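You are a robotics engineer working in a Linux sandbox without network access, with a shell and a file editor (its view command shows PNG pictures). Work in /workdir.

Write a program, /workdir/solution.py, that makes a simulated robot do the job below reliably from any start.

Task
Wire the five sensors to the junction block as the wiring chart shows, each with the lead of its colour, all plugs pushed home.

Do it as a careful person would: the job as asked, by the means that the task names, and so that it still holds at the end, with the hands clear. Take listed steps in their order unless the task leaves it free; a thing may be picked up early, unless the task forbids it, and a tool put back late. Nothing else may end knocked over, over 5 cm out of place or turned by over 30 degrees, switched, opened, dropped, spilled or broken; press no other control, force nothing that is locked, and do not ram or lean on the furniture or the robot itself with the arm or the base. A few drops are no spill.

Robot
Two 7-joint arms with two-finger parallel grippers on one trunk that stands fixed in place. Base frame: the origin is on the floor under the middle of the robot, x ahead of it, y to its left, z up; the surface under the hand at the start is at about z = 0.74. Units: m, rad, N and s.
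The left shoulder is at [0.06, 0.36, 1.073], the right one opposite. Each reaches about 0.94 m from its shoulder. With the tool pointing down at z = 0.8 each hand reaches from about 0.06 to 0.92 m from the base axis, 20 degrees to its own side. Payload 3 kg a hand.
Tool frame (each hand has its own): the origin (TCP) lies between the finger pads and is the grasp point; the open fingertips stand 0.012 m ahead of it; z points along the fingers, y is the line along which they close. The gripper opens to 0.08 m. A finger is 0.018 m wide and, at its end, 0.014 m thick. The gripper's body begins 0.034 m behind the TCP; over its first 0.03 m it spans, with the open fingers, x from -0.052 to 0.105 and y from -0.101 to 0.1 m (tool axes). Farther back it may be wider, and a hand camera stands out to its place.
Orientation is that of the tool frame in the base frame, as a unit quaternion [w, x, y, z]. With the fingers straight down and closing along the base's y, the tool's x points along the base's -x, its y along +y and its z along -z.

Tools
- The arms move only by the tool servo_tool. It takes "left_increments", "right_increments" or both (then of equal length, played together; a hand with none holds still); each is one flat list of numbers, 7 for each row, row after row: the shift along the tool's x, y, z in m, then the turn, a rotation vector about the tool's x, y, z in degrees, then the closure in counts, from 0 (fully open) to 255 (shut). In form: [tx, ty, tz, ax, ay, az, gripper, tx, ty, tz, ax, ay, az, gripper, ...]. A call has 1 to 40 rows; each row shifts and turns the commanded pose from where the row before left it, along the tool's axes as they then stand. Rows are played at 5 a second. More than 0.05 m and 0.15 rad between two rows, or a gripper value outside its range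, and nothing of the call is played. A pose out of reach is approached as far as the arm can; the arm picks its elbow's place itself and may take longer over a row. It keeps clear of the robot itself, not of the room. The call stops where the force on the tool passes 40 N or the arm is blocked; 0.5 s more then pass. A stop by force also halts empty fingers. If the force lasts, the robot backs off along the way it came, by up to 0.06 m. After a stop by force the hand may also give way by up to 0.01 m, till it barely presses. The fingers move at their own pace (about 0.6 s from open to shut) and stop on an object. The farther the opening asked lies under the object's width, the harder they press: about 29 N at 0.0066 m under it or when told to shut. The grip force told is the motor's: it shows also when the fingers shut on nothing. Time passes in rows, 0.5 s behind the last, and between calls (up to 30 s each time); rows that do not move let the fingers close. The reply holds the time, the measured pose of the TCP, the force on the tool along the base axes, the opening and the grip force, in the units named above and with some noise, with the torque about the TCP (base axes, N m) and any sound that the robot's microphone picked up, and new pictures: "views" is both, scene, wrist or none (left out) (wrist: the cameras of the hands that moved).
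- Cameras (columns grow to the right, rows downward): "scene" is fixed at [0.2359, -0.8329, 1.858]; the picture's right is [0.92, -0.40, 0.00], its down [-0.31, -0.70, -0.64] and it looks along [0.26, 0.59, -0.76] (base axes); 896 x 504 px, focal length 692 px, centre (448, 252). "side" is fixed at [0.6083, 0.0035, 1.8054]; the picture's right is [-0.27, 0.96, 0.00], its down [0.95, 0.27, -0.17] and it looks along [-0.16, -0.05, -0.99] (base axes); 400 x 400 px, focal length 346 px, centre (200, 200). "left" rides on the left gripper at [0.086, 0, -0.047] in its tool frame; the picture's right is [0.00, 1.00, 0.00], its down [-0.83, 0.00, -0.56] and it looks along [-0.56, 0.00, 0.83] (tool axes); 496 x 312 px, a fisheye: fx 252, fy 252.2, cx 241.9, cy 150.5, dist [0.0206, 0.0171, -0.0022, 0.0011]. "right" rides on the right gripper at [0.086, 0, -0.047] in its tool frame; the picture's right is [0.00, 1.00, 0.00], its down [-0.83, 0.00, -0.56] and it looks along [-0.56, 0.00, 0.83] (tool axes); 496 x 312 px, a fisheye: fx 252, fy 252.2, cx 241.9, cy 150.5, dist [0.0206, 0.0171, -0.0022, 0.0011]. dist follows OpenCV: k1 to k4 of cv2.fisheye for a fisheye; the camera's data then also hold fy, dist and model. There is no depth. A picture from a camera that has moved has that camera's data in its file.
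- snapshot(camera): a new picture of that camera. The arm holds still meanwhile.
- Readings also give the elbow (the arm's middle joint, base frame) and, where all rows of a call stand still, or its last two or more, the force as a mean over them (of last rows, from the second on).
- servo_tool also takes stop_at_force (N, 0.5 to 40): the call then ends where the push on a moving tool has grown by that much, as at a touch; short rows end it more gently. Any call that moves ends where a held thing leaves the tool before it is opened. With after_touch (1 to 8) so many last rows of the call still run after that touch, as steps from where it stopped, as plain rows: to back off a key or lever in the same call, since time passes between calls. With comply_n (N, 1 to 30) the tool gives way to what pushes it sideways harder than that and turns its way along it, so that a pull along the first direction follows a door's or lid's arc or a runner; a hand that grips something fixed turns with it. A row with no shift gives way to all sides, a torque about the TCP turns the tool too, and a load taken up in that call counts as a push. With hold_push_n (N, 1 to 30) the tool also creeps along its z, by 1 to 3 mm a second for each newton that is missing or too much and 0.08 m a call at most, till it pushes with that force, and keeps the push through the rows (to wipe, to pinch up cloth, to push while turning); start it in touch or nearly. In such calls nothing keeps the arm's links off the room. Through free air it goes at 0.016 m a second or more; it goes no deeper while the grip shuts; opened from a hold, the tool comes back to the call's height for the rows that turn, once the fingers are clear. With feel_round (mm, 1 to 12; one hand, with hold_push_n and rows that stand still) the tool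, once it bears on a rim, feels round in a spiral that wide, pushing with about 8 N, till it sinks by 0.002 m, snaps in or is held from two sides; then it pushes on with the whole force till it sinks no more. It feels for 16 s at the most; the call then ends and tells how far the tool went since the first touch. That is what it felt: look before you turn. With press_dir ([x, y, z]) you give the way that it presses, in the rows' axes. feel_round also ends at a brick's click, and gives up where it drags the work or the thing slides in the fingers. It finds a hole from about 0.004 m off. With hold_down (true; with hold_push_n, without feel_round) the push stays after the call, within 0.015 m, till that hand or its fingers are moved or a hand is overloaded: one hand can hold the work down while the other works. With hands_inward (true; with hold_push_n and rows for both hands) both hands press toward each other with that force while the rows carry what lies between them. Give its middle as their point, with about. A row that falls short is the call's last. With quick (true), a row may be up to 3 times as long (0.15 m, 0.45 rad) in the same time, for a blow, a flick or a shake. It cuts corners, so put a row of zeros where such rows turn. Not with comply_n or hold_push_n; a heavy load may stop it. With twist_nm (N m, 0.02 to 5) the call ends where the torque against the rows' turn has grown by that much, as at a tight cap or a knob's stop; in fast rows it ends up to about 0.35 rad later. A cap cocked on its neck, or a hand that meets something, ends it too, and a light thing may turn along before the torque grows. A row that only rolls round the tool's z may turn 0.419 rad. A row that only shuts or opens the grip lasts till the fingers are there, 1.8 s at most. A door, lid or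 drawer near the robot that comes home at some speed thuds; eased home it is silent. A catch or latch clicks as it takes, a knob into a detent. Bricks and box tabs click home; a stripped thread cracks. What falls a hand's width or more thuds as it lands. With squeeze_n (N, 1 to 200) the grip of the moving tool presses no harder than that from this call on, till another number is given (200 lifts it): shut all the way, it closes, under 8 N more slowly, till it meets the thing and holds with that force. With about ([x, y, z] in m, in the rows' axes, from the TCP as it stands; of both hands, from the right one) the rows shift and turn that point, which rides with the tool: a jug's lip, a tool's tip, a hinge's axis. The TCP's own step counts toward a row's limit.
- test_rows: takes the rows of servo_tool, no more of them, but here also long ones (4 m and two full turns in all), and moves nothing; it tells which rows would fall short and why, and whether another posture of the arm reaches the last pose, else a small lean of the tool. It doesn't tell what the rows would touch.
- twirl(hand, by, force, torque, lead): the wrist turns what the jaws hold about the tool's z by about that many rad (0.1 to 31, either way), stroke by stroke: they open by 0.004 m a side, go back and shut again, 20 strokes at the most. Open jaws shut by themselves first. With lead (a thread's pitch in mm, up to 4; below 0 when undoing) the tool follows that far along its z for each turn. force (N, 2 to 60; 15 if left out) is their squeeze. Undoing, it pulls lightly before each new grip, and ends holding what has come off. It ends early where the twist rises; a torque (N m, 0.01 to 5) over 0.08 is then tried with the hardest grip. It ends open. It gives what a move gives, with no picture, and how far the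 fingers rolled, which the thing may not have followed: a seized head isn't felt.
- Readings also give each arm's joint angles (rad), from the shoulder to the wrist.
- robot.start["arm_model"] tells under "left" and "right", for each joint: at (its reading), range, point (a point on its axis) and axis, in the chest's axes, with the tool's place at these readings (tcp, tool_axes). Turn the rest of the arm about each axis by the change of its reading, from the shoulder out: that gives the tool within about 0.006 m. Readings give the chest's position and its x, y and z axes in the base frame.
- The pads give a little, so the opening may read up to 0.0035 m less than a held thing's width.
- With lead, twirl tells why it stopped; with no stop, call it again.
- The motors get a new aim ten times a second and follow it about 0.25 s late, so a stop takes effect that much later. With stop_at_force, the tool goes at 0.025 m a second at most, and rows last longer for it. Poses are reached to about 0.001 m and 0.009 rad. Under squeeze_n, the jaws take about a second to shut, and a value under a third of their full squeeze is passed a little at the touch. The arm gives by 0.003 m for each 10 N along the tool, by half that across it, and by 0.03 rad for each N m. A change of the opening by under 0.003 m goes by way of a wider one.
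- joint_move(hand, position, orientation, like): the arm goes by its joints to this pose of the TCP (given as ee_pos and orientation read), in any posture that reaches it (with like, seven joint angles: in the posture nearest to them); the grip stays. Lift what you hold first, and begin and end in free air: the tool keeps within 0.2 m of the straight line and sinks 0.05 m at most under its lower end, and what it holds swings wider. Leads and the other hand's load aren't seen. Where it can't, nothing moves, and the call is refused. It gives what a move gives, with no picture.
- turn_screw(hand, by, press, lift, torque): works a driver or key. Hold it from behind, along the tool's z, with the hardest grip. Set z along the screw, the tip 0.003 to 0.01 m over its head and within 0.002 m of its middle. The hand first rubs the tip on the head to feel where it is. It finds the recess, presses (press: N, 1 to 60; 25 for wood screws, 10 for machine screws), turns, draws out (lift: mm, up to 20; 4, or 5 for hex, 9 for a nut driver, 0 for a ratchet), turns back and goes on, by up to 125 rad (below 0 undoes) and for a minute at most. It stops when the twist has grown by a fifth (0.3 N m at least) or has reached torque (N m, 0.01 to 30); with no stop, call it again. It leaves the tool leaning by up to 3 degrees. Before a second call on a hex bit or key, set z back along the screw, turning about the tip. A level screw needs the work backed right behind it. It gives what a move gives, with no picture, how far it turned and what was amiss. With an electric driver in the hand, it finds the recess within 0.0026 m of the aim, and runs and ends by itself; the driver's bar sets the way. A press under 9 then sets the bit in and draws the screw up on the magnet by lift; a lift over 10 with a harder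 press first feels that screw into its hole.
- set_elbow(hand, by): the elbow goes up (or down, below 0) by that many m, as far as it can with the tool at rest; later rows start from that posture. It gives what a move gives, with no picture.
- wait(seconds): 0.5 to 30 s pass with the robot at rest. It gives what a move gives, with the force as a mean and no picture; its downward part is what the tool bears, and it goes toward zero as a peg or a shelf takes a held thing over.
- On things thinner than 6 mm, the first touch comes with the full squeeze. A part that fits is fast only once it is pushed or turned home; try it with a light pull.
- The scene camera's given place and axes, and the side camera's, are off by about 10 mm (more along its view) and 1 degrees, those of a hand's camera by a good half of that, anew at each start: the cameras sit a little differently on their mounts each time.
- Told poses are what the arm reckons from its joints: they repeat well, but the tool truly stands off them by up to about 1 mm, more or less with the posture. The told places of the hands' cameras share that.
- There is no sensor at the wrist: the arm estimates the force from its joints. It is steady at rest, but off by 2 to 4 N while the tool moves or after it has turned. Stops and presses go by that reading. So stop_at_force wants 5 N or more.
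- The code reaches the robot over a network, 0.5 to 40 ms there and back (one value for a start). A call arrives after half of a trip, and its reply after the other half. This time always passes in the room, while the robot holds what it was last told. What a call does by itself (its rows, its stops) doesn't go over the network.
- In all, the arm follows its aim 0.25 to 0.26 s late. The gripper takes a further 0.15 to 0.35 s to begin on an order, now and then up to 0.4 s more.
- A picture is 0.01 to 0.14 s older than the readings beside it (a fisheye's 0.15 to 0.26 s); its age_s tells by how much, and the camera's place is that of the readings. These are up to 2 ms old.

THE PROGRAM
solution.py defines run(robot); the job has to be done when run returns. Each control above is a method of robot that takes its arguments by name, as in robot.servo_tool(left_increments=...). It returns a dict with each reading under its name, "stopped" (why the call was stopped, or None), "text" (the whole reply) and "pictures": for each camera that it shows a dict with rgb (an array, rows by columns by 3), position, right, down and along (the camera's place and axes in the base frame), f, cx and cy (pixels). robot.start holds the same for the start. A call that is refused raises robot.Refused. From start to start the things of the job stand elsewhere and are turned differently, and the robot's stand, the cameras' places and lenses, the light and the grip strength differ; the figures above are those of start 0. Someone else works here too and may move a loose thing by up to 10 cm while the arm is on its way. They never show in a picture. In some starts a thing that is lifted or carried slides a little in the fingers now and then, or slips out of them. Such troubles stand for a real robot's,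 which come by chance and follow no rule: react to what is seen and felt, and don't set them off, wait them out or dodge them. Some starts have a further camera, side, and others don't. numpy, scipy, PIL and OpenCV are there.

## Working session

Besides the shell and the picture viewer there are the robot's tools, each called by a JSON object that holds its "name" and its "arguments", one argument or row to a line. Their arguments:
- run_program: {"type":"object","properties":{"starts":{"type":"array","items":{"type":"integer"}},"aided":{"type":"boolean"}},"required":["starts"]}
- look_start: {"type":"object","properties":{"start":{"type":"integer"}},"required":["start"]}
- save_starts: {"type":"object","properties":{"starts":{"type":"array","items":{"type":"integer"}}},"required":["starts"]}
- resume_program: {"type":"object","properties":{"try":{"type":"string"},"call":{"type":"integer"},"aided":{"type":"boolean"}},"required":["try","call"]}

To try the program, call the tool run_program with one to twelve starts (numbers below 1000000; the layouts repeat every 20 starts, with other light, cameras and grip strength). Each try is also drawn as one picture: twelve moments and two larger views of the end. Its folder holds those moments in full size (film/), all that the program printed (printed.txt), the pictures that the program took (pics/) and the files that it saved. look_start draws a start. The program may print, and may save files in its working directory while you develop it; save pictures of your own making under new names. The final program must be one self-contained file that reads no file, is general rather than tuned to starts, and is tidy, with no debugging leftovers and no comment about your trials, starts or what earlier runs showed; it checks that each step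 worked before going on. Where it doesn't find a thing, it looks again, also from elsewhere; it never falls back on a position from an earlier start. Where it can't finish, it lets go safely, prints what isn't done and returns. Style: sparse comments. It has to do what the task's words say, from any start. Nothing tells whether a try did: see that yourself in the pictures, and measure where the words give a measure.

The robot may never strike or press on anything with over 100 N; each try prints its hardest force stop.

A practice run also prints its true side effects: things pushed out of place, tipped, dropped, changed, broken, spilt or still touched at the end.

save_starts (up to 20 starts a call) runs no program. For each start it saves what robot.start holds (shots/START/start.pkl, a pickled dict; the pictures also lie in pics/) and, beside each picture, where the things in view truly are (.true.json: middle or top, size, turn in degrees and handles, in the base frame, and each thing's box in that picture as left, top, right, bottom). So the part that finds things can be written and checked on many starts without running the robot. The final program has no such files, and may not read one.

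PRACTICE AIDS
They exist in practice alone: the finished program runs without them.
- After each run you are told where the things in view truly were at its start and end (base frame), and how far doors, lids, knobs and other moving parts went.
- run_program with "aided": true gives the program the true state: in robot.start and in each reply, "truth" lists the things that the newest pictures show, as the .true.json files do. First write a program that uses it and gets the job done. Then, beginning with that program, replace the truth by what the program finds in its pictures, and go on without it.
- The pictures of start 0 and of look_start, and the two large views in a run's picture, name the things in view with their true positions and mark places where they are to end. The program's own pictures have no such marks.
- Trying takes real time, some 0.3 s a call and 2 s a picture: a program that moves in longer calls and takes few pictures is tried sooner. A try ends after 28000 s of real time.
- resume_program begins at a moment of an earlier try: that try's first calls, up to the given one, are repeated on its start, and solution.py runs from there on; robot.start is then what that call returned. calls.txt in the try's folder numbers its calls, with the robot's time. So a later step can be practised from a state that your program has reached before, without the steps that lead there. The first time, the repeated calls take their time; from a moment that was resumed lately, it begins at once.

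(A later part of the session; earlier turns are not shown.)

```bash
cd /workdir/dev && cat parts/p7*
```

```text
TRIES = 12
TWISTED = 1.1


class Job:
    def __init__(self, robot):
        self.drive = Drive(robot)
        self.arms = {arm.side: arm for arm in (Arm(self.drive, hand) for hand in ('right', 'left'))}
        self.block, self.rail, self.chart = junction_block(), sensor_rail(), Chart()
        self.room = self.inks = None
        self.leads, self.tables = [], {}

    def taken(self):
        return [socket for lead in self.leads for socket in lead.taken()]

    # moving and looking

    def go(self, ways, **options):
        stop = self.drive.move(ways, **options)
        self.check_holds()
        if stop:
            raise Setback(f'a move ended early: {stop}')

    def holders(self):
        return [arm for arm in self.arms.values() if arm.hold]

    def check_holds(self):
        lost = [arm for arm in self.holders() if arm.gap < 0.0008]
        slid = [arm for arm in self.holders() if arm.hold.ready and not arm.has_plug]
        for arm in slid:
            arm.hold = Hold(False)
        for arm in lost:
            arm.hold = None
            arm.jaws(LOOSE, 2)
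        if lost or slid:
            raise Setback('the lead has slipped')

    def margin(self, poses):
        boxes = HAND + finger_boxes(OPEN)
        arches = [lead.headroom(placed(boxes, poses)).min(1) + 0.015 for lead in self.leads if all(lead.seated)]
        return np.min([self.room.clearance(poses, boxes)] + arches, 0)

    def route(self, arm, goal):
        """A way to a pose that is as high as it has to be."""
        start, goal = arm.pose, arm.unwound(goal)
        way = []
        for lift in np.arange(0, 0.36, 0.03) if self.room else ():
            level = min(start[2], goal[2]) + lift
            way = [raised(pose, level) for pose in (start, goal)]
            if self.margin(way_through(way, 16)).min() > 0.02:
                break
        return way + [goal]

    def travel(self, arm, goal, **options):
        if arm.move(*self.route(arm, goal), **options):
            self.park(arm)
            self.go({arm: self.route(arm, goal)}, **options)

    def park(self, arm):
        rest = arm.rest
        for _ in range(3):
            if length(arm.pose[:3] - rest[:3]) < 0.01 or not arm.move(*self.route(arm, rest)):
                return arm.straighten(0.4)
            pose = arm.pose
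            arm.move(shifted(pose * [1, 1, 1, 1, 0.6, 0.6], 0.04 * UP + 0.03 * unit(rest[:3] - pose[:3])))
        if arm.pose[2] > BENCH_Z + 0.2:
            arm.swing(rest)

    def look(self, arm, target, distance, heading, pitch, roll=0):
        offsets = grid((0, 0.04, 0.08, 0.13), np.arange(-80, 81, 20), np.arange(-45, 16, 15), [0])
        poses = arm.unwound(viewpoint(target, distance + offsets[:, 0], offsets[:, 1:] + [heading, pitch, roll]))
        cost = length(offsets / [0.05, 30, 20, 1])
        cost += 3 * shortfall(self.room.ease(arm, poses), 0.25) + 12 * shortfall(self.margin(poses), 0.04)
        self.travel(arm, poses[np.argmin(cost)], rest=1)
        view = arm.look()
        return view if self.inks is None else paint(view, self.inks)

    def side_of(self, point):
        return 1 if (point - self.block.at([0, 0])) @ self.block.left > 0 else -1

    def scan(self, target, distance):
        arm = self.arms[self.side_of(target)]
        self.park(self.arms[-arm.side])
        arm.jaws(OPEN)
        return [self.look(arm, target, distance, self.room.heading + 180 + 60 * arm.side, pitch, roll * arm.side)
                for pitch, roll in ((15, -17), (15, 17), (42, 0))]

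    # the survey

    def find_fixtures(self, arm, shift):
        """Look for block, rail and chart from high above; returns the view of the last two."""
        block, rail, chart = self.block, self.rail, self.chart
        self.park(self.arms[-arm.side])
        self.travel(arm, viewpoint(np.array([0.6, shift, BENCH_Z + 0.02]), 0.38, [180, 20, 0]), rest=1)
        if block.find(arm.look(), [0.6, shift, 0], 0.25) < 0.3:
            raise Setback('the junction block is not in sight')
        angles = grid([block.place[2] + 180], np.arange(-10, -31, -5), [0])
        poses = arm.unwound(viewpoint(block.at([0.25, shift / 3]) + 0.06 * UP, 0.38, angles))
        self.travel(arm, poses[np.argmax(np.minimum(arm.postures(poses)[1], 0.2))], rest=1)
        view = arm.look()
        if rail.find(view, block.beyond(0.16), 0.08) < 0.35 or chart.find(view, rail.beyond(0.1)) < 0.15:
            raise Setback('the sensors or the chart are not in sight')
        self.room = Room(block, rail, chart)
        return view

    def read_chart(self, views):
        """Learn from the chart which lead goes where; the views show the sockets' labels."""
        block, rail, chart = self.block, self.rail, self.chart
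        middle, facing = chart.at([0, 0.15])[0], chart.place[2] + 180
        for arm, distance in itertools.product((self.arms[1], self.arms[-1]), (0.34, 0.42)):
            self.park(self.arms[-arm.side])
            view = self.look(arm, middle, distance, facing, -20)
            value = chart.find(view, rail.beyond(0.1))
            if value < 0.4 or not chart.readable(view):
                debug('chart', value, chart.readable(view))
                continue
            sensors, first = match_tags(chart.tags(view, 0), rail, views)
            ports, second = match_tags(chart.tags(view, 1), block, views)
            if min(first, second) > 0.7:
                self.room, self.inks = Room(block, rail, chart), chart.inks(view)
                self.leads = [Lead(row, f'B{sensor + 1} to X{port + 1}', block.sockets()[port], rail.sockets()[sensor])
                              for row, (sensor, port) in enumerate(zip(sensors, ports))]
                debug('survey', self, value, first, second)
                return
        raise Setback('the wiring chart cannot be read')

    def survey(self, arm, shift):
        block, rail = self.block, self.rail
        views, scans = [self.find_fixtures(arm, shift)], []
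        middle, facing = block.at([0.06, 0]), block.place[2] + 180
        for arm in self.arms.values():
            self.park(self.arms[-arm.side])
            views += [self.look(arm, *spot) for spot in (
                (block.at([0, 0]), 0.15, facing, 20), (rail.at([-0.02, 0]), 0.17, facing, 10),
                (middle, 0.24, facing - arm.side * 85, 0), (middle, 0.3, facing, -15),
                (middle, 0.24, facing + arm.side * 75, -10))]
            scans.append(self.scan(block.at([0.02, 0.25 * arm.side]), 0.3))
        mounts = {arm.hand: arm.mount.copy() for arm in self.arms.values()}
        error = calibrate(views, [block, rail], mounts)
        debug('calibrated', error)
        if error > 0.4:
            raise Setback('the labels of the sockets are not seen well enough')
        for arm in self.arms.values():
            arm.mount = mounts[arm.hand]
        self.read_chart(views)
        for scan in scans:
            for view in scan:
                view.remount(mounts[view.hand])
                paint(view, self.inks)
            for lead in self.leads:
                plugs, cable = lead.seen_in(scan, self.room)
                if sum(plug.score for plug in plugs) > sum(plug.score for plug in lead.plugs):
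                    lead.plugs, lead.cable = plugs, cable

    # the order of the leads

    def insertion_cost(self, lead, end, arm, before):
        if (lead, end, arm) not in self.tables:
            way = Insertion(self.room, arm, held_plug(), lead.sockets[end], end)
            crowding = {other: sum(map(way.crowding, other.sockets)) for other in self.leads}
            self.tables[lead, end, arm] = way.base, crowding
        base, crowding = self.tables[lead, end, arm]
        return np.min(base + sum(crowding[other] for other in before if other is not lead))

    def wiring_cost(self, lead, arm, before):
        """The cost of a lead if this arm serves its sensor and the other one its port."""
        return (self.insertion_cost(lead, SENSOR, arm, before)
                + self.insertion_cost(lead, PORT, self.arms[-arm.side], before))

    def choose(self):
        """The lead to go on with: the first of the order that leaves the hands the most room."""
        def total(order):
            return sum(min(self.wiring_cost(lead, arm, done + list(order[:i])) for arm in self.arms.values())
                       for i, lead in enumerate(order))

        done = [lead for lead in self.leads if all(lead.seated)]
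        left = [lead for lead in self.leads if not all(lead.seated) and lead.tries < TRIES]
        if not left:
            return None
        order = min(itertools.permutations(left), key=lambda order: total(order) - 1000 * any(order[0].seated))
        debug('order', [l.name[:2] for l in order], '%.1f' % total(order))
        return order[0]

    # handling a lead

    def locate(self, lead):
        """Look where the lead was, then farther afield; notes what lies round it too."""
        block = self.block
        was = np.mean([plug.centre for plug in lead.plugs], 0) if lead.plugs else block.at([0, 0])
        side = self.side_of(was)
        places = [(was, 0.24)] + [(block.at([0.02, y * side]), 0.3) for y in (0.25, 0.01, -0.25)]
        finds = []
        for target, distance in places:
            for _ in range(2):
                views = self.scan(target, distance)
                plugs, cable = lead.seen_in(views, self.room)
                middle = np.median([plug.centre for plug in plugs] or (cable if len(cable) > 40 else [target]), 0)
                if length((middle - target)[:2]) < 0.09:
                    break
                target, distance = middle, 0.22
            finds.append((plugs, cable, views))
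            if plugs:
                break
        lead.plugs, lead.cable, views = max(finds, key=lambda find: (len(find[0]), len(find[1])))
        debug('plugs', lead, lead.plugs)
        around = [(lead.plugs, lead.cable) if other is lead else other.seen_in(views, self.room)
                  for other in self.leads]
        for other, (plugs, cable) in zip(self.leads, around):
            if len(plugs) == other.seated.count(False):
                other.plugs, other.cable = plugs, cable
        return [plug for plugs, _ in around for plug in plugs], np.concatenate([cable for _, cable in around])

    def plan_grasp(self, lead):
        plugs, cables = self.locate(lead)
        plugs += [Plug(socket + SEAT * UP, -UP) for socket in self.taken()]
        arms = self.arms.values()
        grasps = cable_grasps(Clutter(self.room, plugs, cables), lead, arms)
        for plug in lead.plugs:
            own = np.r_[lead.cable[cKDTree(plug.at(np.linspace(-0.04, TIP, 30))).query(lead.cable)[0] < 0.011],
                        cables[cKDTree(plug.at(np.linspace(0.012, TIP, 8))).query(cables)[0] < 0.008], [plug.centre]]
            clutter = Clutter(self.room, [other for other in plugs if other is not plug], cables)
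            grasps += plug_grasps(clutter, plug, own, arms)
        for grasp in grasps:
            grasp.cost += 2 * (grasp.arm.side != self.side_of(grasp.pose[:3]))
            grasp.cost += sum(5 * shortfall(apart(grasp.pose, pose, 0.04, 60), 1) for pose in lead.tried)
        grasps.sort(key=lambda grasp: grasp.cost)
        debug('grasps', grasps[:1] + [g for g in grasps if g.hold.ready][:1])
        if not grasps or grasps[0].cost > HOPELESS:
            raise Setback(f'lead {lead.name} is out of sight or out of reach')
        return grasps[0]

    def follow(self, lead, grasp):
        """Look from just above the grasp, and move it along if the lead has shifted a little."""
        view, piece, pose = paint(grasp.arm.look(), self.inks), grasp.piece, grasp.pose

        def moved(x):
            return piece.centre + x * [1, 1, 0], spin(UP, np.radians(x[..., 2])) @ piece.axis

        def score(x, spread=0.001):
            if grasp.hold.slack:
                return cable_score(view, lead.colour, *moved(x)) - 30 * length(x[:, :2]) - np.abs(x[:, 2]) / 100
            return outline_score([view], lead.colour, *moved(x), spread) / piece.score - 5 * length(x[:, :2])

        changes = grid(*[np.arange(-0.014, 0.015, 0.002)] * 2, np.arange(-24, 25, 6))
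        change, value = climb(score, changes[np.argmax(score(changes, 0.002))], (0.001, 0.001, 2), 3)
        debug('recheck', change, '%.2f' % value)
        place = moved(change)[0] + spin(UP, np.radians(change[2])) @ (pose[:3] - piece.centre)
        grasp.pose = np.r_[place, pose[3] + change[2], pose[4:]]
        before, after = self.room.clearance(np.array([pose, grasp.pose]), HAND + finger_boxes(grasp.gap), bench=False)
        if value < 0.6 or after < min(before - 0.002, 0.002):
            raise Setback(f'lead {lead.name} has moved')

    def pick(self, lead, grasp):
        arm = grasp.arm
        lead.tried.append(grasp.pose)
        self.park(self.arms[-arm.side])
        arm.jaws(grasp.gap)
        self.travel(arm, shifted(grasp.pose, 0.04 * UP), rest=1)
        arm.raise_elbow()
        self.follow(lead, grasp)
        pose = grasp.pose
        self.go({arm: [shifted(pose, 0.018 * UP)]})
        stop = arm.move(pose, speed=0.015, stop_at_force=7)
        debug('down', arm, pose, stop)
        if not stop or arm.pose[2] < pose[2] + 0.003:
            arm.jaws(0, 3)
            debug('closed', arm)
            if 0.0008 < arm.gap < 0.006 if grasp.hold.slack else arm.has_plug:
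                arm.hold = grasp.hold
                return self.go({arm: [shifted(pose, 0.04 * UP)]}, speed=0.08)
            arm.jaws(grasp.gap, 2)
        arm.move(shifted(pose, 0.06 * UP), speed=0.08)
        raise Setback(f'the hand got no hold of lead {lead.name}')

    # handing a lead from one hand to the other

    def aloft(self, arm, aside, height, pitch, turn=65):
        """A pose in the free air over the block, with the back of the hand toward the other arm."""
        x, y, _ = self.block.at([0.02, 0])
        return arm.unwound([np.clip(x, 0.54, 0.61), y / 3 + aside * arm.side, self.room.floor + height,
                            180 - turn * arm.side, pitch, 0])

    def perch(self, arm):
        """The pose from which an arm lets the lead hang, and about where the far plug then is."""
        pose = self.aloft(arm, 0.18, 0.6, -15, (55, 5, 100)[arm.hold.turns % 3])
        drop = 0.31 if arm.hold.ready else min(0.345, 0.37 - arm.hold.slack)
        return pose, pose[:3] - 0.06 * toward(pose[3]) - drop * UP

    def hoist(self, arm):
        """Draw the lead well inside the bench's edges, lift it as straight up as the arm can, and go to the perch."""
        start, (perch, _), floor = arm.pose, self.perch(arm), self.room.floor
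        if apart(start, perch, 0.005, 3) < 1:
            return
        self.park(self.arms[-arm.side])
        x, y, _ = start[:3] - self.block.at([0, 0])
        inward = [max(-x, 0), np.sign(y + 0.05 * arm.side) * np.clip(abs(y), 0.24 * (x < -0.04), 0.42) - y, 0]
        choices = grid((0, 0.5, 1), (0, 0.4), (0, 0.3, 0.6, 1), (0, 0.08))
< truncated lines 299-378 >
... on the bench beside the block."""
        if len(self.holders()) == 2:
            self.hand_over(min(self.holders(), key=lambda arm: arm.pose[2]))
        for arm in self.holders():
            self.park(self.arms[-arm.side])
            if lead.taken():
                spots = [lead.taken()[0] + [0, 0, 0.2], lead.taken()[0] + [-0.06, 0.25 * arm.side, 0.05]]
            else:
                self.hoist(arm)
                spots = self.block.at([[0.05, 0.22 * arm.side], [0.08, 0.44 * arm.side]]) + np.outer([0.32, 0.07], UP)
            way = arm.unwound([[*spot, 180 - 80 * arm.side, 15, 0] for spot in spots])
            self.go({arm: way}, speed=0.1, calm=True)
            self.let_go(arm)

    def let_go(self, arm):
        """Open the hand as low down as it gets."""
        pose, arm.hold = arm.pose, None
        way = way_through([pose, shifted(pose, (self.room.floor - pose[2]) * UP)], 40)
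        blocked = np.argmax(self.room.clearance(way, HAND + finger_boxes(LOOSE)) < 0.012)
        arm.move(way[max(blocked - 1, 0)], stop_at_force=6)
        arm.jaws(LOOSE, 2)
        arm.move(shifted(arm.pose, 0.08 * UP), speed=0.08)

    # plugging in

    def showing(self, lead, arm):
        """Two poses in which an arm shows a plug, well within the lead's length, and one to look at it from."""
        other, facing = self.arms[-arm.side], self.room.heading + 180
        turn, rise = grid(np.arange(-60, 61, 15), (60, 53, 46)).T
        spots = lead.sockets[SENSOR] + 0.255 * toward(facing + turn, -rise)
        eyes = spots + 0.19 * toward(facing + 90 * arm.side, -38)
        poses = [arm.unwound(pose_with(0 * UP, spots, [facing - 15 * arm.side, -10, 32 * arm.side])),
                 arm.unwound(pose_with(0 * UP, spots, [facing + 18 * arm.side, -10, 24 * arm.side])),
                 other.unwound(pose_with(CAMERA_AT, eyes, [facing, 18, 45 * other.side]))]
        cost = np.abs(turn) / 100 - rise / 20
        cost += sum(5 * shortfall(self.room.ease(one, its), 0.35) for one, its in zip((arm, arm, other), poses))
        return [its[np.argmin(cost)] for its in poses]

    def inspect(self, lead, arm, ways):
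        """Show a held plug to both hands' cameras, going there by these ways; returns it in tool axes."""
        other, (*poses, lookout) = self.arms[-arm.side], self.showing(lead, arm)
        self.go({arm: ways[arm] + [poses[0]], other: ways[other] + [lookout]}, speed=0.12)
        arm.raise_elbow()
        other.raise_elbow()
        views = []
        for pose in poses:
            self.go({arm: [pose]}, rest=1)
            views += [paint(one.look(), self.inks) for one in (arm, other)]
            views[-1].hide(finger_boxes(arm.gap), arm.pose[:3], axes_of(arm.pose), 3)
            for view in views[-2:]:
                view.refer_to(arm.pose)
        held = fit_held(views, lead.colour)
        debug('held', lead, arm, held)
        return held

    def home_pose(self, arm, held, socket, end):
        way = Insertion(self.room, arm, held, socket, end)
        cost = way.base + sum(way.crowding(other) for other in self.taken() if other is not socket)
        debug('insertion', arm.hand, way.poses[np.argmin(cost), 3:5].round(), '%.1f' % cost.min())
        return way.poses[np.argmin(cost)], cost.min()

    def escort(self, arm, home, socket):
        """Where the other hand keeps the far end while this arm is at a socket."""
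        other = self.arms[-arm.side]
        turn, radius, pitch = grid(np.arange(30, 101, 10), (0.15, 0.18), (-20, 0)).T
        heading = self.room.heading + 180 - turn * other.side
        poses = other.unwound(np.c_[socket + radius[:, None] * toward(heading) + 0.21 * UP, heading, pitch, 0 * pitch])
        hand = np.concatenate([corners(HAND) @ axes_of(pose).T + pose[:3] for pose in (home, drawn_back(home))])
        cost = (10 * shortfall(distance_to(poses, HAND + finger_boxes(LOOSE), hand), 0.06)
                + 5 * shortfall(self.room.ease(other, poses), 0.3) + 10 * shortfall(self.margin(poses), 0.04)
                + np.abs(turn - 60) / 40 + 10 * radius)
        return poses[np.argmin(cost)]

    def hover(self, arm, home, misses):
        """Bring a plug just over its socket; after a miss from the side, to brush away a cable that lies there."""
        sweep = 0.014 * toward(self.room.heading + 135 * (misses - 1)) * (misses > 0)
        self.go({arm: [drawn_back(shifted(home, -sweep)), shifted(home, 0.03 * UP - sweep)]}, speed=0.1)
        if misses:
            arm.move(*(shifted(home, 0.012 * UP + by) for by in (-sweep, sweep)), speed=0.025, stop_at_force=10)
        arm.move(shifted(home, 0.011 * UP), speed=0.025, stop_at_force=12 if misses else 8)

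    def insert(self, lead, arm, end):
        other, socket = self.arms[-arm.side], lead.sockets[end]
        held = self.inspect(lead, arm, self.abreast() if other.hold else {
            one: [raised(one.pose, self.room.floor + 0.27)] for one in (arm, other)})
        home, cost = self.home_pose(arm, held, socket, end)
        arm.hold.ready = lies_well(held) and cost < CROWDED
        if not arm.hold.ready:
            raise Setback(f'a plug of lead {lead.name} lies badly in the hand')
        aside = self.escort(arm, home, socket) if other.hold else self.aloft(other, 0.4, 0.34, 0, 30)
        self.go({arm: [drawn_back(home, 0.08, 0.1)], other: [aside]}, speed=0.15)
        self.hover(arm, home, lead.misses[end])
        debug('hover', arm, home, socket, arm.reading['stopped'])
        arm.stay(5, hold_push_n=18, feel_round=4, press_dir=held.axis.tolist())
        debug('pushed', arm, home, None)
        if not self.drive.heard('snap') and arm.pose[2] < home[2] + 0.005:
            arm.move(at_height(home, arm.pose[2]), speed=0.03)
            arm.stay(8, hold_push_n=22, press_dir=held.axis.tolist())
            debug('again', arm, home, None)
        if not self.drive.heard('snap'):
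            lead.misses[end] += 1
            self.go({arm: [shifted(home, 0.03 * UP), drawn_back(home)]}, speed=0.08)
            raise Setback(f'a plug of lead {lead.name} did not go in')
        lead.seated[end], arm.hold = True, None
        arm.move(at_height(home, arm.pose[2]), speed=0.03)
        self.leave(arm, home)

    def unhooking(self, arm, home):
        """A pose, shifted and turned toward the pull, in which a cable that has caught on a finger drops off."""
        pose, other = arm.pose, self.arms[-arm.side]
        taut = [lead.sockets for lead in self.leads if all(lead.seated) and abs(lead.headroom(pose[:3])) < 0.03]
        pull = np.mean(taut or [[home[:3], other.pose[:3]]], (0, 1)) - pose[:3]
        aside = toward(pose[3] + 90)
        return raised(pose + np.sign(pull @ aside) * np.r_[0.05 * aside, -20, 0, 0], home[2] + 0.055)

    def leave(self, arm, home):
        """Let go of a seated plug and back out, feeling for a cable on a finger."""
        arm.jaws(LOOSE, 2, squeeze_n=200)
        *way, out = [drawn_back(home, *step) for step in ((0.05, 0.003), (0.08, 0.05), (0.1, 0.11))]
        for attempt in range(6):
            if not arm.move(*way, out, speed=0.016, stop_at_force=6):
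                return
            pose = arm.pose
            way = [stop for stop in way if stop[2] > pose[2] + 0.002]
            debug('caught', (pose - home)[:3], arm.read('force'))
            if pose[2] > home[2] + 0.025:
                arm.move(self.unhooking(arm, home), speed=0.025, rest=3, stop_at_force=15)
                way = [drawn_back(arm.pose, 0.05, -0.02)] if attempt % 3 == 2 else []
                way.append(raised((way or [arm.pose])[0], out[2]))
        raise Setback('a hand is caught among the cables')

    def reach_for(self, lead, end, held, rise):
        """Bring a free hand round a plug that stands in its socket; returns that arm and its pose."""
        socket = lead.sockets[end]
        ways = {arm: self.home_pose(arm, held, socket, end) for arm in self.arms.values() if not arm.hold}
        arm = min(ways, key=lambda arm: ways[arm][1] + (arm.side != self.side_of(socket)))
        other, home = self.arms[-arm.side], shifted(ways[arm][0], rise * UP)
        self.park(arm)
        if other.hold:
            pose = self.escort(arm, home, socket)
            self.go({other: [at_height(other.pose, pose[2]), pose]}, speed=0.12)
        else:
            self.park(other)
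        arm.jaws(LOOSE)
        self.travel(arm, drawn_back(home))
        self.go({arm: [drawn_back(home, 0.05, 0.003)]}, speed=0.08)
        if all(arm.move(home, stop_at_force=10) for _ in range(2)):
            self.leave(arm, home)
            raise Setback(f'the hand does not get to a plug of lead {lead.name}')
        return arm, home

    def press_home(self, lead, end, rise):
        """Push down a plug that has been drawn up; gently held, if a cable has got between the pads too."""
        held = held_plug(60, 0.018, 0.004)
        arm, home = self.reach_for(lead, end, held, rise)
        arm.jaws(0, 6, squeeze_n=6)
        debug('again', arm, home, arm.gap)
        if arm.has_plug:
            arm.jaws(0, 2, squeeze_n=200)
        gripped = arm.gap > 0.003
        if gripped:
            arm.stay(8, hold_push_n=22, press_dir=held.axis.tolist())
        debug('again', arm, home, arm.gap)
        arm.move(at_height(home, arm.pose[2]), speed=0.03)
        self.leave(arm, arm.pose)
        if not gripped:
            raise Setback(f'the hand finds no plug of lead {lead.name} to press')

    def unplug(self, lead, end, rise=0.0):
        """Take a plug out of its socket again."""
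        arm, home = self.reach_for(lead, end, held_plug(), rise)
        popped = self.drive.popped
        arm.jaws(0, 3)
        if arm.has_plug:
            arm.move(shifted(home, 0.03 * UP), speed=0.02)
        self.drive.popped = popped
        if not arm.has_plug or arm.pose[2] < home[2] + 0.015:
            lead.seated[end] = arm.gap > 0.008
            self.leave(arm, arm.pose)
            raise Setback(f'a plug of lead {lead.name} did not come out')
        lead.seated[end], arm.hold = False, Hold()
        self.go({arm: [drawn_back(home)]}, speed=0.08)

    def advance(self, lead):
        """Take the next step with a lead, by what the hands have of it."""
        holders = sorted(self.holders(), key=lambda arm: (arm.hold.ready, arm.pose[2]))
        wired = [other for other in self.leads if any(other.seated)]
        if any(lead.seated) and holders and holders[0].hold.ready:
            self.insert(lead, holders[0], lead.seated.index(False))
        elif lead.stuck:
            self.unplug(lead, *lead.stuck.popitem())
        elif any(lead.seated):
            self.unplug(lead, lead.seated.index(True))
        elif not holders:
            self.pick(lead, self.plan_grasp(lead))
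        elif len(holders) == 1:
            self.catch(lead, holders[0])
        elif not holders[0].hold.ready:
            self.hand_over(holders[0])
        else:
            self.insert(lead, min(holders, key=lambda arm: self.wiring_cost(lead, arm, wired)), SENSOR)

    def wire(self, lead):
        for arm in self.arms.values():
            self.park(arm)
        in_a_row = 0
        while not all(lead.seated) and lead.tries < TRIES:
            in_a_row = 0 if worked(self.advance, lead) else in_a_row + 1
            debug('setback', self, lead) if in_a_row else None
            lead.tries += in_a_row > 0
            for arm in self.holders():
                arm.hold.ready &= in_a_row < 3
        if not any(worked(self.put_down, lead) for _ in range(4)):
            for arm in self.holders():
                self.let_go(arm)

    # checking the work

    def low_pose(self, arm, turn):
        """A pose for a flat look at all sockets, from so many degrees to the arm's side."""
        heading = self.room.heading + 180 - turn * arm.side
        distance, rise, roll = grid(np.arange(0.3, 0.375, 0.01), (18, 26), np.arange(0, 61, 15) * arm.side).T
        back = toward(heading, -rise)
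        level = axes_of(grid([heading], rise - 50, [0]))
        axes = Rotation.from_rotvec(back * roll[:, None], degrees=True).as_matrix() @ level
        eyes = self.block.at([0.06, 0]) + 0.025 * UP + distance[:, None] * back
        poses = arm.unwound(pose_with(CAMERA_AT, eyes, angles_of(axes)))
        cost = (distance / 0.05 + rise / 10 + np.abs(roll) / 60
                + 8 * shortfall(self.room.ease(arm, poses), 0.35) + 12 * shortfall(self.margin(poses), 0.024))
        return poses[np.argmin(cost)]

    def audit(self):
        """Look at all sockets and note which of them hold their plug; returns how far each stands out."""
        views, rises, self.drive.popped = [], {}, False
        for arm in self.arms.values():
            self.park(self.arms[-arm.side])
            arm.jaws(OPEN)
            for turn in (80, 62, 44):
                self.travel(arm, self.low_pose(arm, turn), rest=1)
                views.append(paint(arm.look(), self.inks))
        for lead, end in itertools.product(self.leads, (PORT, SENSOR)):
            if lead.seated[end]:
                score, rise = fit_standing(views, lead.colour, lead.sockets[end])
                debug('audit', lead, end, score, rise)
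                lead.seated[end], rises[lead, end] = score > 0 and rise < 0.008, rise
        debug('audited', self)
        usual = np.clip(np.median([0, *rises.values()]), -0.001, 0.0015)
        return {(lead, end): rise - usual for (lead, end), rise in rises.items() if lead.seated[end]}

    def check_plugs(self):
        """Press home the plugs that a passing hand has drawn up; one that stays up has to go in anew."""
        rises = before = self.audit()
        pressed = []
        for limit in (0.0011, 0.0013, 0.002):
            proud = [place for place, rise in rises.items() if rise > min(limit, before[place] + 0.7 * limit)]
            if not proud:
                break
            pressed = [place for place in proud if worked(self.press_home, *place, rises[place])]
            before, rises = rises, self.audit()
        for (lead, end), rise in rises.items():
            if rise > (0.0042 if (lead, end) in pressed else 0.003):
                lead.seated[end], lead.stuck[end] = False, rise
                lead.misses[end] += 1
                lead.tries += 1

    def work(self):
        """Returns what isn't done."""
        if any(worked(self.survey, self.arms[side], shift) for side, shift in ((-1, 0), (1, 0.15), (-1, -0.15))):
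            while lead := self.choose():
                self.wire(lead)
                if self.drive.popped or not self.choose():
                    any(worked(self.check_plugs) for _ in range(2))
        debug('end', self)
        for arm in self.arms.values():
            self.park(arm)
        if not self.leads:
            return ['all five leads']
        return [f'lead {lead.name}' for lead in self.leads if not all(lead.seated)]


def run(robot):
    undone = Job(robot).work()
    print('Not done: ' + ', '.join(undone) if undone else 'All five sensors are wired.')
```

{"name": "resume_program", "arguments": {
  "try": "040_start254",
  "call": 509,
  "aided": true
}}

```text
start 254: the program ran to its end; ended at 1952 s after 333 calls; force stops 0; side effects: none; picture: runs/047_start254/film.png
truly, at the start (base frame, m): yellow lead middle [0.583, -0.387, 0.743]; yellow plug middle [0.544, -0.28, 0.747], turned -175.0 degrees; yellow plug middle [0.592, -0.273, 0.747], turned 10.0 degrees; orange lead middle [0.414, 0.249, 0.743]; orange plug middle [0.373, 0.142, 0.747], turned 167.0 degrees; orange plug middle [0.421, 0.135, 0.747], turned -6.0 degrees; green lead middle [0.696, 0.289, 0.743]; green plug middle [0.676, 0.176, 0.747], turned -13.0 degrees; green plug middle [0.722, 0.179, 0.747], turned 157.0 degrees; purple lead middle [0.467, -0.398, 0.743]; purple plug middle [0.428, -0.291, 0.747], turned -175.0 degrees; purple plug middle [0.475, -0.284, 0.747], turned 10.0 degrees; black lead middle [0.667, 0.239, 0.745]; black plug middle [0.581, 0.166, 0.747], turned -39.0 degrees; black plug middle [0.618, 0.134, 0.747], turned -33.0 degrees
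truly, at the end (base frame, m): yellow lead middle [0.575, 0.067, 0.807]; yellow plug middle [0.662, 0.07, 0.814], turned -162.0 degrees; yellow plug middle [0.483, 0.022, 0.787], turned -18.0 degrees; orange lead middle [0.574, -0.018, 0.862]; orange plug middle [0.532, 0.022, 0.787], turned 42.0 degrees; orange plug middle [0.662, 0.01, 0.813], turned 26.0 degrees; green lead middle [0.576, -0.11, 0.854]; green plug middle [0.662, -0.05, 0.813], turned -54.0 degrees; green plug middle [0.482, -0.074, 0.787], turned -83.0 degrees; purple lead middle [0.636, -0.024, 0.811]; purple plug middle [0.662, -0.11, 0.813], turned 65.0 degrees; purple plug middle [0.532, -0.026, 0.787], turned -15.0 degrees; black lead middle [0.624, -0.095, 0.829]; black plug middle [0.532, -0.122, 0.787], turned 120.0 degrees; black plug middle [0.662, -0.169, 0.813], turned -34.0 degrees
331 t=1945 seated 10 tries [0, 0, 2, 0, 0]
```

```bash
cd /workdir; cat runs/047_start254/out.txt | cut -c1-260 | head -120; cat runs/047_start254/printed.txt | head
```

```text
0 t=0 survey [0 0 0 0] [ 0.5073 -0.0502  0.0479] 0.7404244282952639 ['B1 to X5', 'B2 to X1', 'B3 to X7', 'B4 to X2', 'B5 to X4'] [([-0. ,  0.6, -0.1]), ([ 0. , -0.6,  0. ])]
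14 t=1225 audit y0+ 0.97 -0.0 | y1+ 0.95 0.5 | o0+ 0.98 3.5 | o1+ 0.95 0.2 | g0+ 0.92 0.5 | g1+ 1.01 5.8 | p0+ 1.04 0.2 | p1+ 1.01 0.2 | b0+ 0.74 -0.1 | b1+ 0.77 0.7
14 t=1225 insertion right [160. -30.] 2.6
14 t=1225 insertion left [ 80. -30.] 3.3
19 t=1244 again [ 0.4  0.5 -0.5] [-1.   1.3 -0.4] 0.0131
   [21 t=1248] heard: snap
21 t=1248 again [ 0.7  0.3 -3.1] [-8.3  1.8 23. ] 0.0122
25 t=1265 insertion right [245. -30.] 0.7
25 t=1265 insertion left [115. -30.] 0.7
30 t=1281 again [ 0.1  0.1 -0.1] [ 1.   0.  -0.4] 0.0131
32 t=1285 again [ 2.   2.1 -1.9] [ 2.2  3.7 20.4] 0.0122
49 t=1321 audit y0+ 1.05 -0.5 | y1+ 1.10 0.3 | o0+ 1.00 0.2 | o1+ 1.03 0.5 | g0+ 0.93 -0.0 | g1+ 1.16 4.2 | p0+ 1.01 -0.8 | p1+ 0.91 -0.2 | b0+ 0.77 -0.3 | b1+ 0.75 0.5
49 t=1321 insertion right [245. -30.] 0.7
49 t=1321 insertion left [115. -30.] 0.7
54 t=1340 again [-0.3 -0.7  0.6] [0.8 0.4 0.5] 0.0131
56 t=1343 again [ 1.1  1.2 -0.4] [-1.3  1.7 20.3] 0.0122
   [59 t=1347] stopped in row 3 (right hand): the force on the tool changed by as much as was asked; the commanded pose now lies on the row's line, as far along as the tool got
59 t=1347 caught [-0.0019 -0.0026 -0.0094] [0.  1.3 4.2]
74 t=1381 audit y0+ 1.01 -0.2 | y1+ 1.05 0.3 | o0+ 1.01 0.5 | o1+ 1.02 0.0 | g0+ 0.89 -0.0 | g1+ 0.94 6.5 | p0+ 1.06 0.0 | p1+ 0.99 -0.5 | b0+ 0.72 -0.3 | b1+ 0.74 0.7
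74 t=1381 insertion right [245. -30.] 0.7
74 t=1381 insertion left [115. -30.] 0.7
79 t=1400 again [ 0.6 -0.1  0.2] [-1.1 -1.   1.2] 0.0131
81 t=1403 again [ 1.4  1.6 -1.7] [-3.8  1.3 21.6] 0.0122
98 t=1440 audit y0+ 1.00 -0.2 | y1+ 1.10 0.7 | o0+ 0.98 0.2 | o1+ 1.03 0.3 | g0+ 0.91 0.2 | g1+ 1.02 6.2 | p0+ 1.06 0.0 | p1+ 0.95 0.7 | b0+ 0.75 0.2 | b1+ 0.70 1.0
98 t=1440 order ['B3'] 8.6
99 t=1446 insertion right [190. -46.] 8.3
99 t=1446 insertion left [190. -46.] 6.8
   [105 t=1462] heard: pop
112 t=1472 held 0.43 along -7.7 under 14.0 tilt 33.9 [0.5 0.  0.4] 12.4
112 t=1472 insertion left [195. -56.] 48.7
Setback: a plug of lead B3 to X7 lies badly in the hand
112 t=1472 SETBACK green [-24. -24.  48.] [ 33.  -5. 266.] hands (([  97., -100.,  346.]), (80.0)) (([ 26.,  -0., 279.]), (12.4))
113 t=1472 insertion right [245. -46.] 3.1
   [120 t=1494] heard: pop
   [122 t=1501] heard: pop
122 t=1501 releasing [ 3. -1.  2.] [ 1.  0. -1.]
   [126 t=1512] heard: thud
133 t=1523 dangling 0.65 off [ 21. -21.   7.] sw 0 tilt 39@216
133 t=1523 catch l [115. -49.  39.] 0.0
135 t=1533 catching [-8.  6. -6.]
144 t=1544 held 0.47 along -8.6 under 8.4 tilt 39.9 [ 0.3 -0.2 -0. ] 12.9
144 t=1544 insertion right [185. -50.] 11.4
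148 t=1556 hover [-0.6 -0.1 -0.8] [1] None
   [150 t=1560] heard: snap
150 t=1560 pushed [-0.7  0.7 -2.1] [ 0.9 -1.8  0.5] None
   [156 t=1580] elbow
162 t=1584 held 0.35 along -8.5 under 8.1 tilt 47.0 [-0.2 -0.7  0. ] 12.9
162 t=1584 insertion left [195. -43.] 0.2
165 t=1592 hover [ 0.4  0.1 -0.2] [1] None
   [167 t=1596] heard: snap
167 t=1596 pushed [-0.3 -0.1 -1.2] [ 0.7 -0.3  1.2] None
187 t=1645 audit y0+ 1.01 -0.0 | y1+ 1.05 0.8 | o0+ -0.15 11.4 | o1+ -0.40 -1.0 | g0+ 0.89 0.3 | g1+ 0.84 1.2 | p0+ 1.02 0.5 | p1+ 1.05 0.8 | b0+ 0.77 0.5 | b1+ 0.74 0.9
187 t=1645 order ['B2'] 10.9
201 t=1676 == plugs orange [np.False_, np.False_] ('0.60', ([ 85., 123.,  12.]), 'dip 26', ([ 0.3, -1.1, -0.8])) ('0.56', ([ 71., -10.,  14.]), 'dip 35', ([-0.7, -1.1, -0.5]))
201 t=1676 grasps left PLUG cost 10.8 along -10 gap 30 ang [150.   0.   0.] |
203 t=1686 recheck [-0.0005  0.0013 -2.5   ] 1.15
206 t=1691 closed 12.6 40.2
207 t=1693 hoist [0. 0. 0. 0.] 0.0
214 t=1709 dangling 0.62 off [-13. -18.  64.] sw 9 tilt 26@111
214 t=1709 catch r [250. -48.   0.] 0.2
216 t=1718 catching [-24. -13. -44.]
227 t=1732 dangling 0.64 off [-13. -17.  61.] sw 0 tilt 22@97
227 t=1732 catch r [225. -55. -17.] 0.8
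229 t=1742 catching [-28.  -5.  -6.]
240 t=1756 dangling 0.64 off [-12. -17.  61.] sw 0 tilt 23@96
240 t=1756 catch r [225. -56. -18.] 0.9
242 t=1766 catching [-26.  -5.  -7.]
253 t=1780 dangling 0.64 off [-13. -16.  60.] sw 0 tilt 23@98
253 t=1780 catch r [225. -55. -18.] 0.8
255 t=1790 catching [-26.  -5.  -5.]
266 t=1804 dangling 0.65 off [-12. -15.  59.] sw 0 tilt 23@100
266 t=1804 catch r [225. -55. -19.] 0.7
268 t=1814 catching [-9. -9. -8.]
271 t=1822 releasing [ 2. -1.  3.] [-1.  2. -1.]
280 t=1834 dangling 0.68 off [-28.  12.  56.] sw 0 tilt 31@228
280 t=1834 catch l [125. -49.  31.] 0.1
282 t=1843 catching [-9.  4. -7.]
291 t=1854 held 0.50 along -11.4 under 6.8 tilt 51.1 [ 0.2 -0.2  0. ] 12.4
291 t=1854 insertion right [290. -39.] 5.0
294 t=1863 hover [ 0.7 -0.2  0.9] [1] None
   [296 t=1867] heard: snap
296 t=1867 pushed [ 0.4 -0.1 -0.9] [-1.9  2.3 -0.4] None
307 t=1890 held 0.41 along -9.0 under 8.6 tilt 46.2 [-0.1 -0.7  0.4] 12.9
307 t=1890 insertion left [ 95. -44.] 2.4
310 t=1899 hover [ 0.3 -1.3 -0.1] [1] None
   [312 t=1904] heard: snap
312 t=1904 pushed [-0.8 -0.2 -1.1] [ 0.5 -1.9 -0.2] None
331 t=1945 audit y0+ 0.95 0.0 | y1+ 1.18 0.2 | o0+ 1.04 -0.5 | o1+ 0.93 0.2 | g0+ 0.91 0.2 | g1+ 0.96 0.5 | p0+ 0.97 0.0 | p1+ 1.06 0.3 | b0+ 0.75 0.7 | b1+ 0.72 0.9
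331 t=1945 END 10 331 t=1945
331 t=1945 seated 10 tries [0, 0, 2, 0, 0]
```

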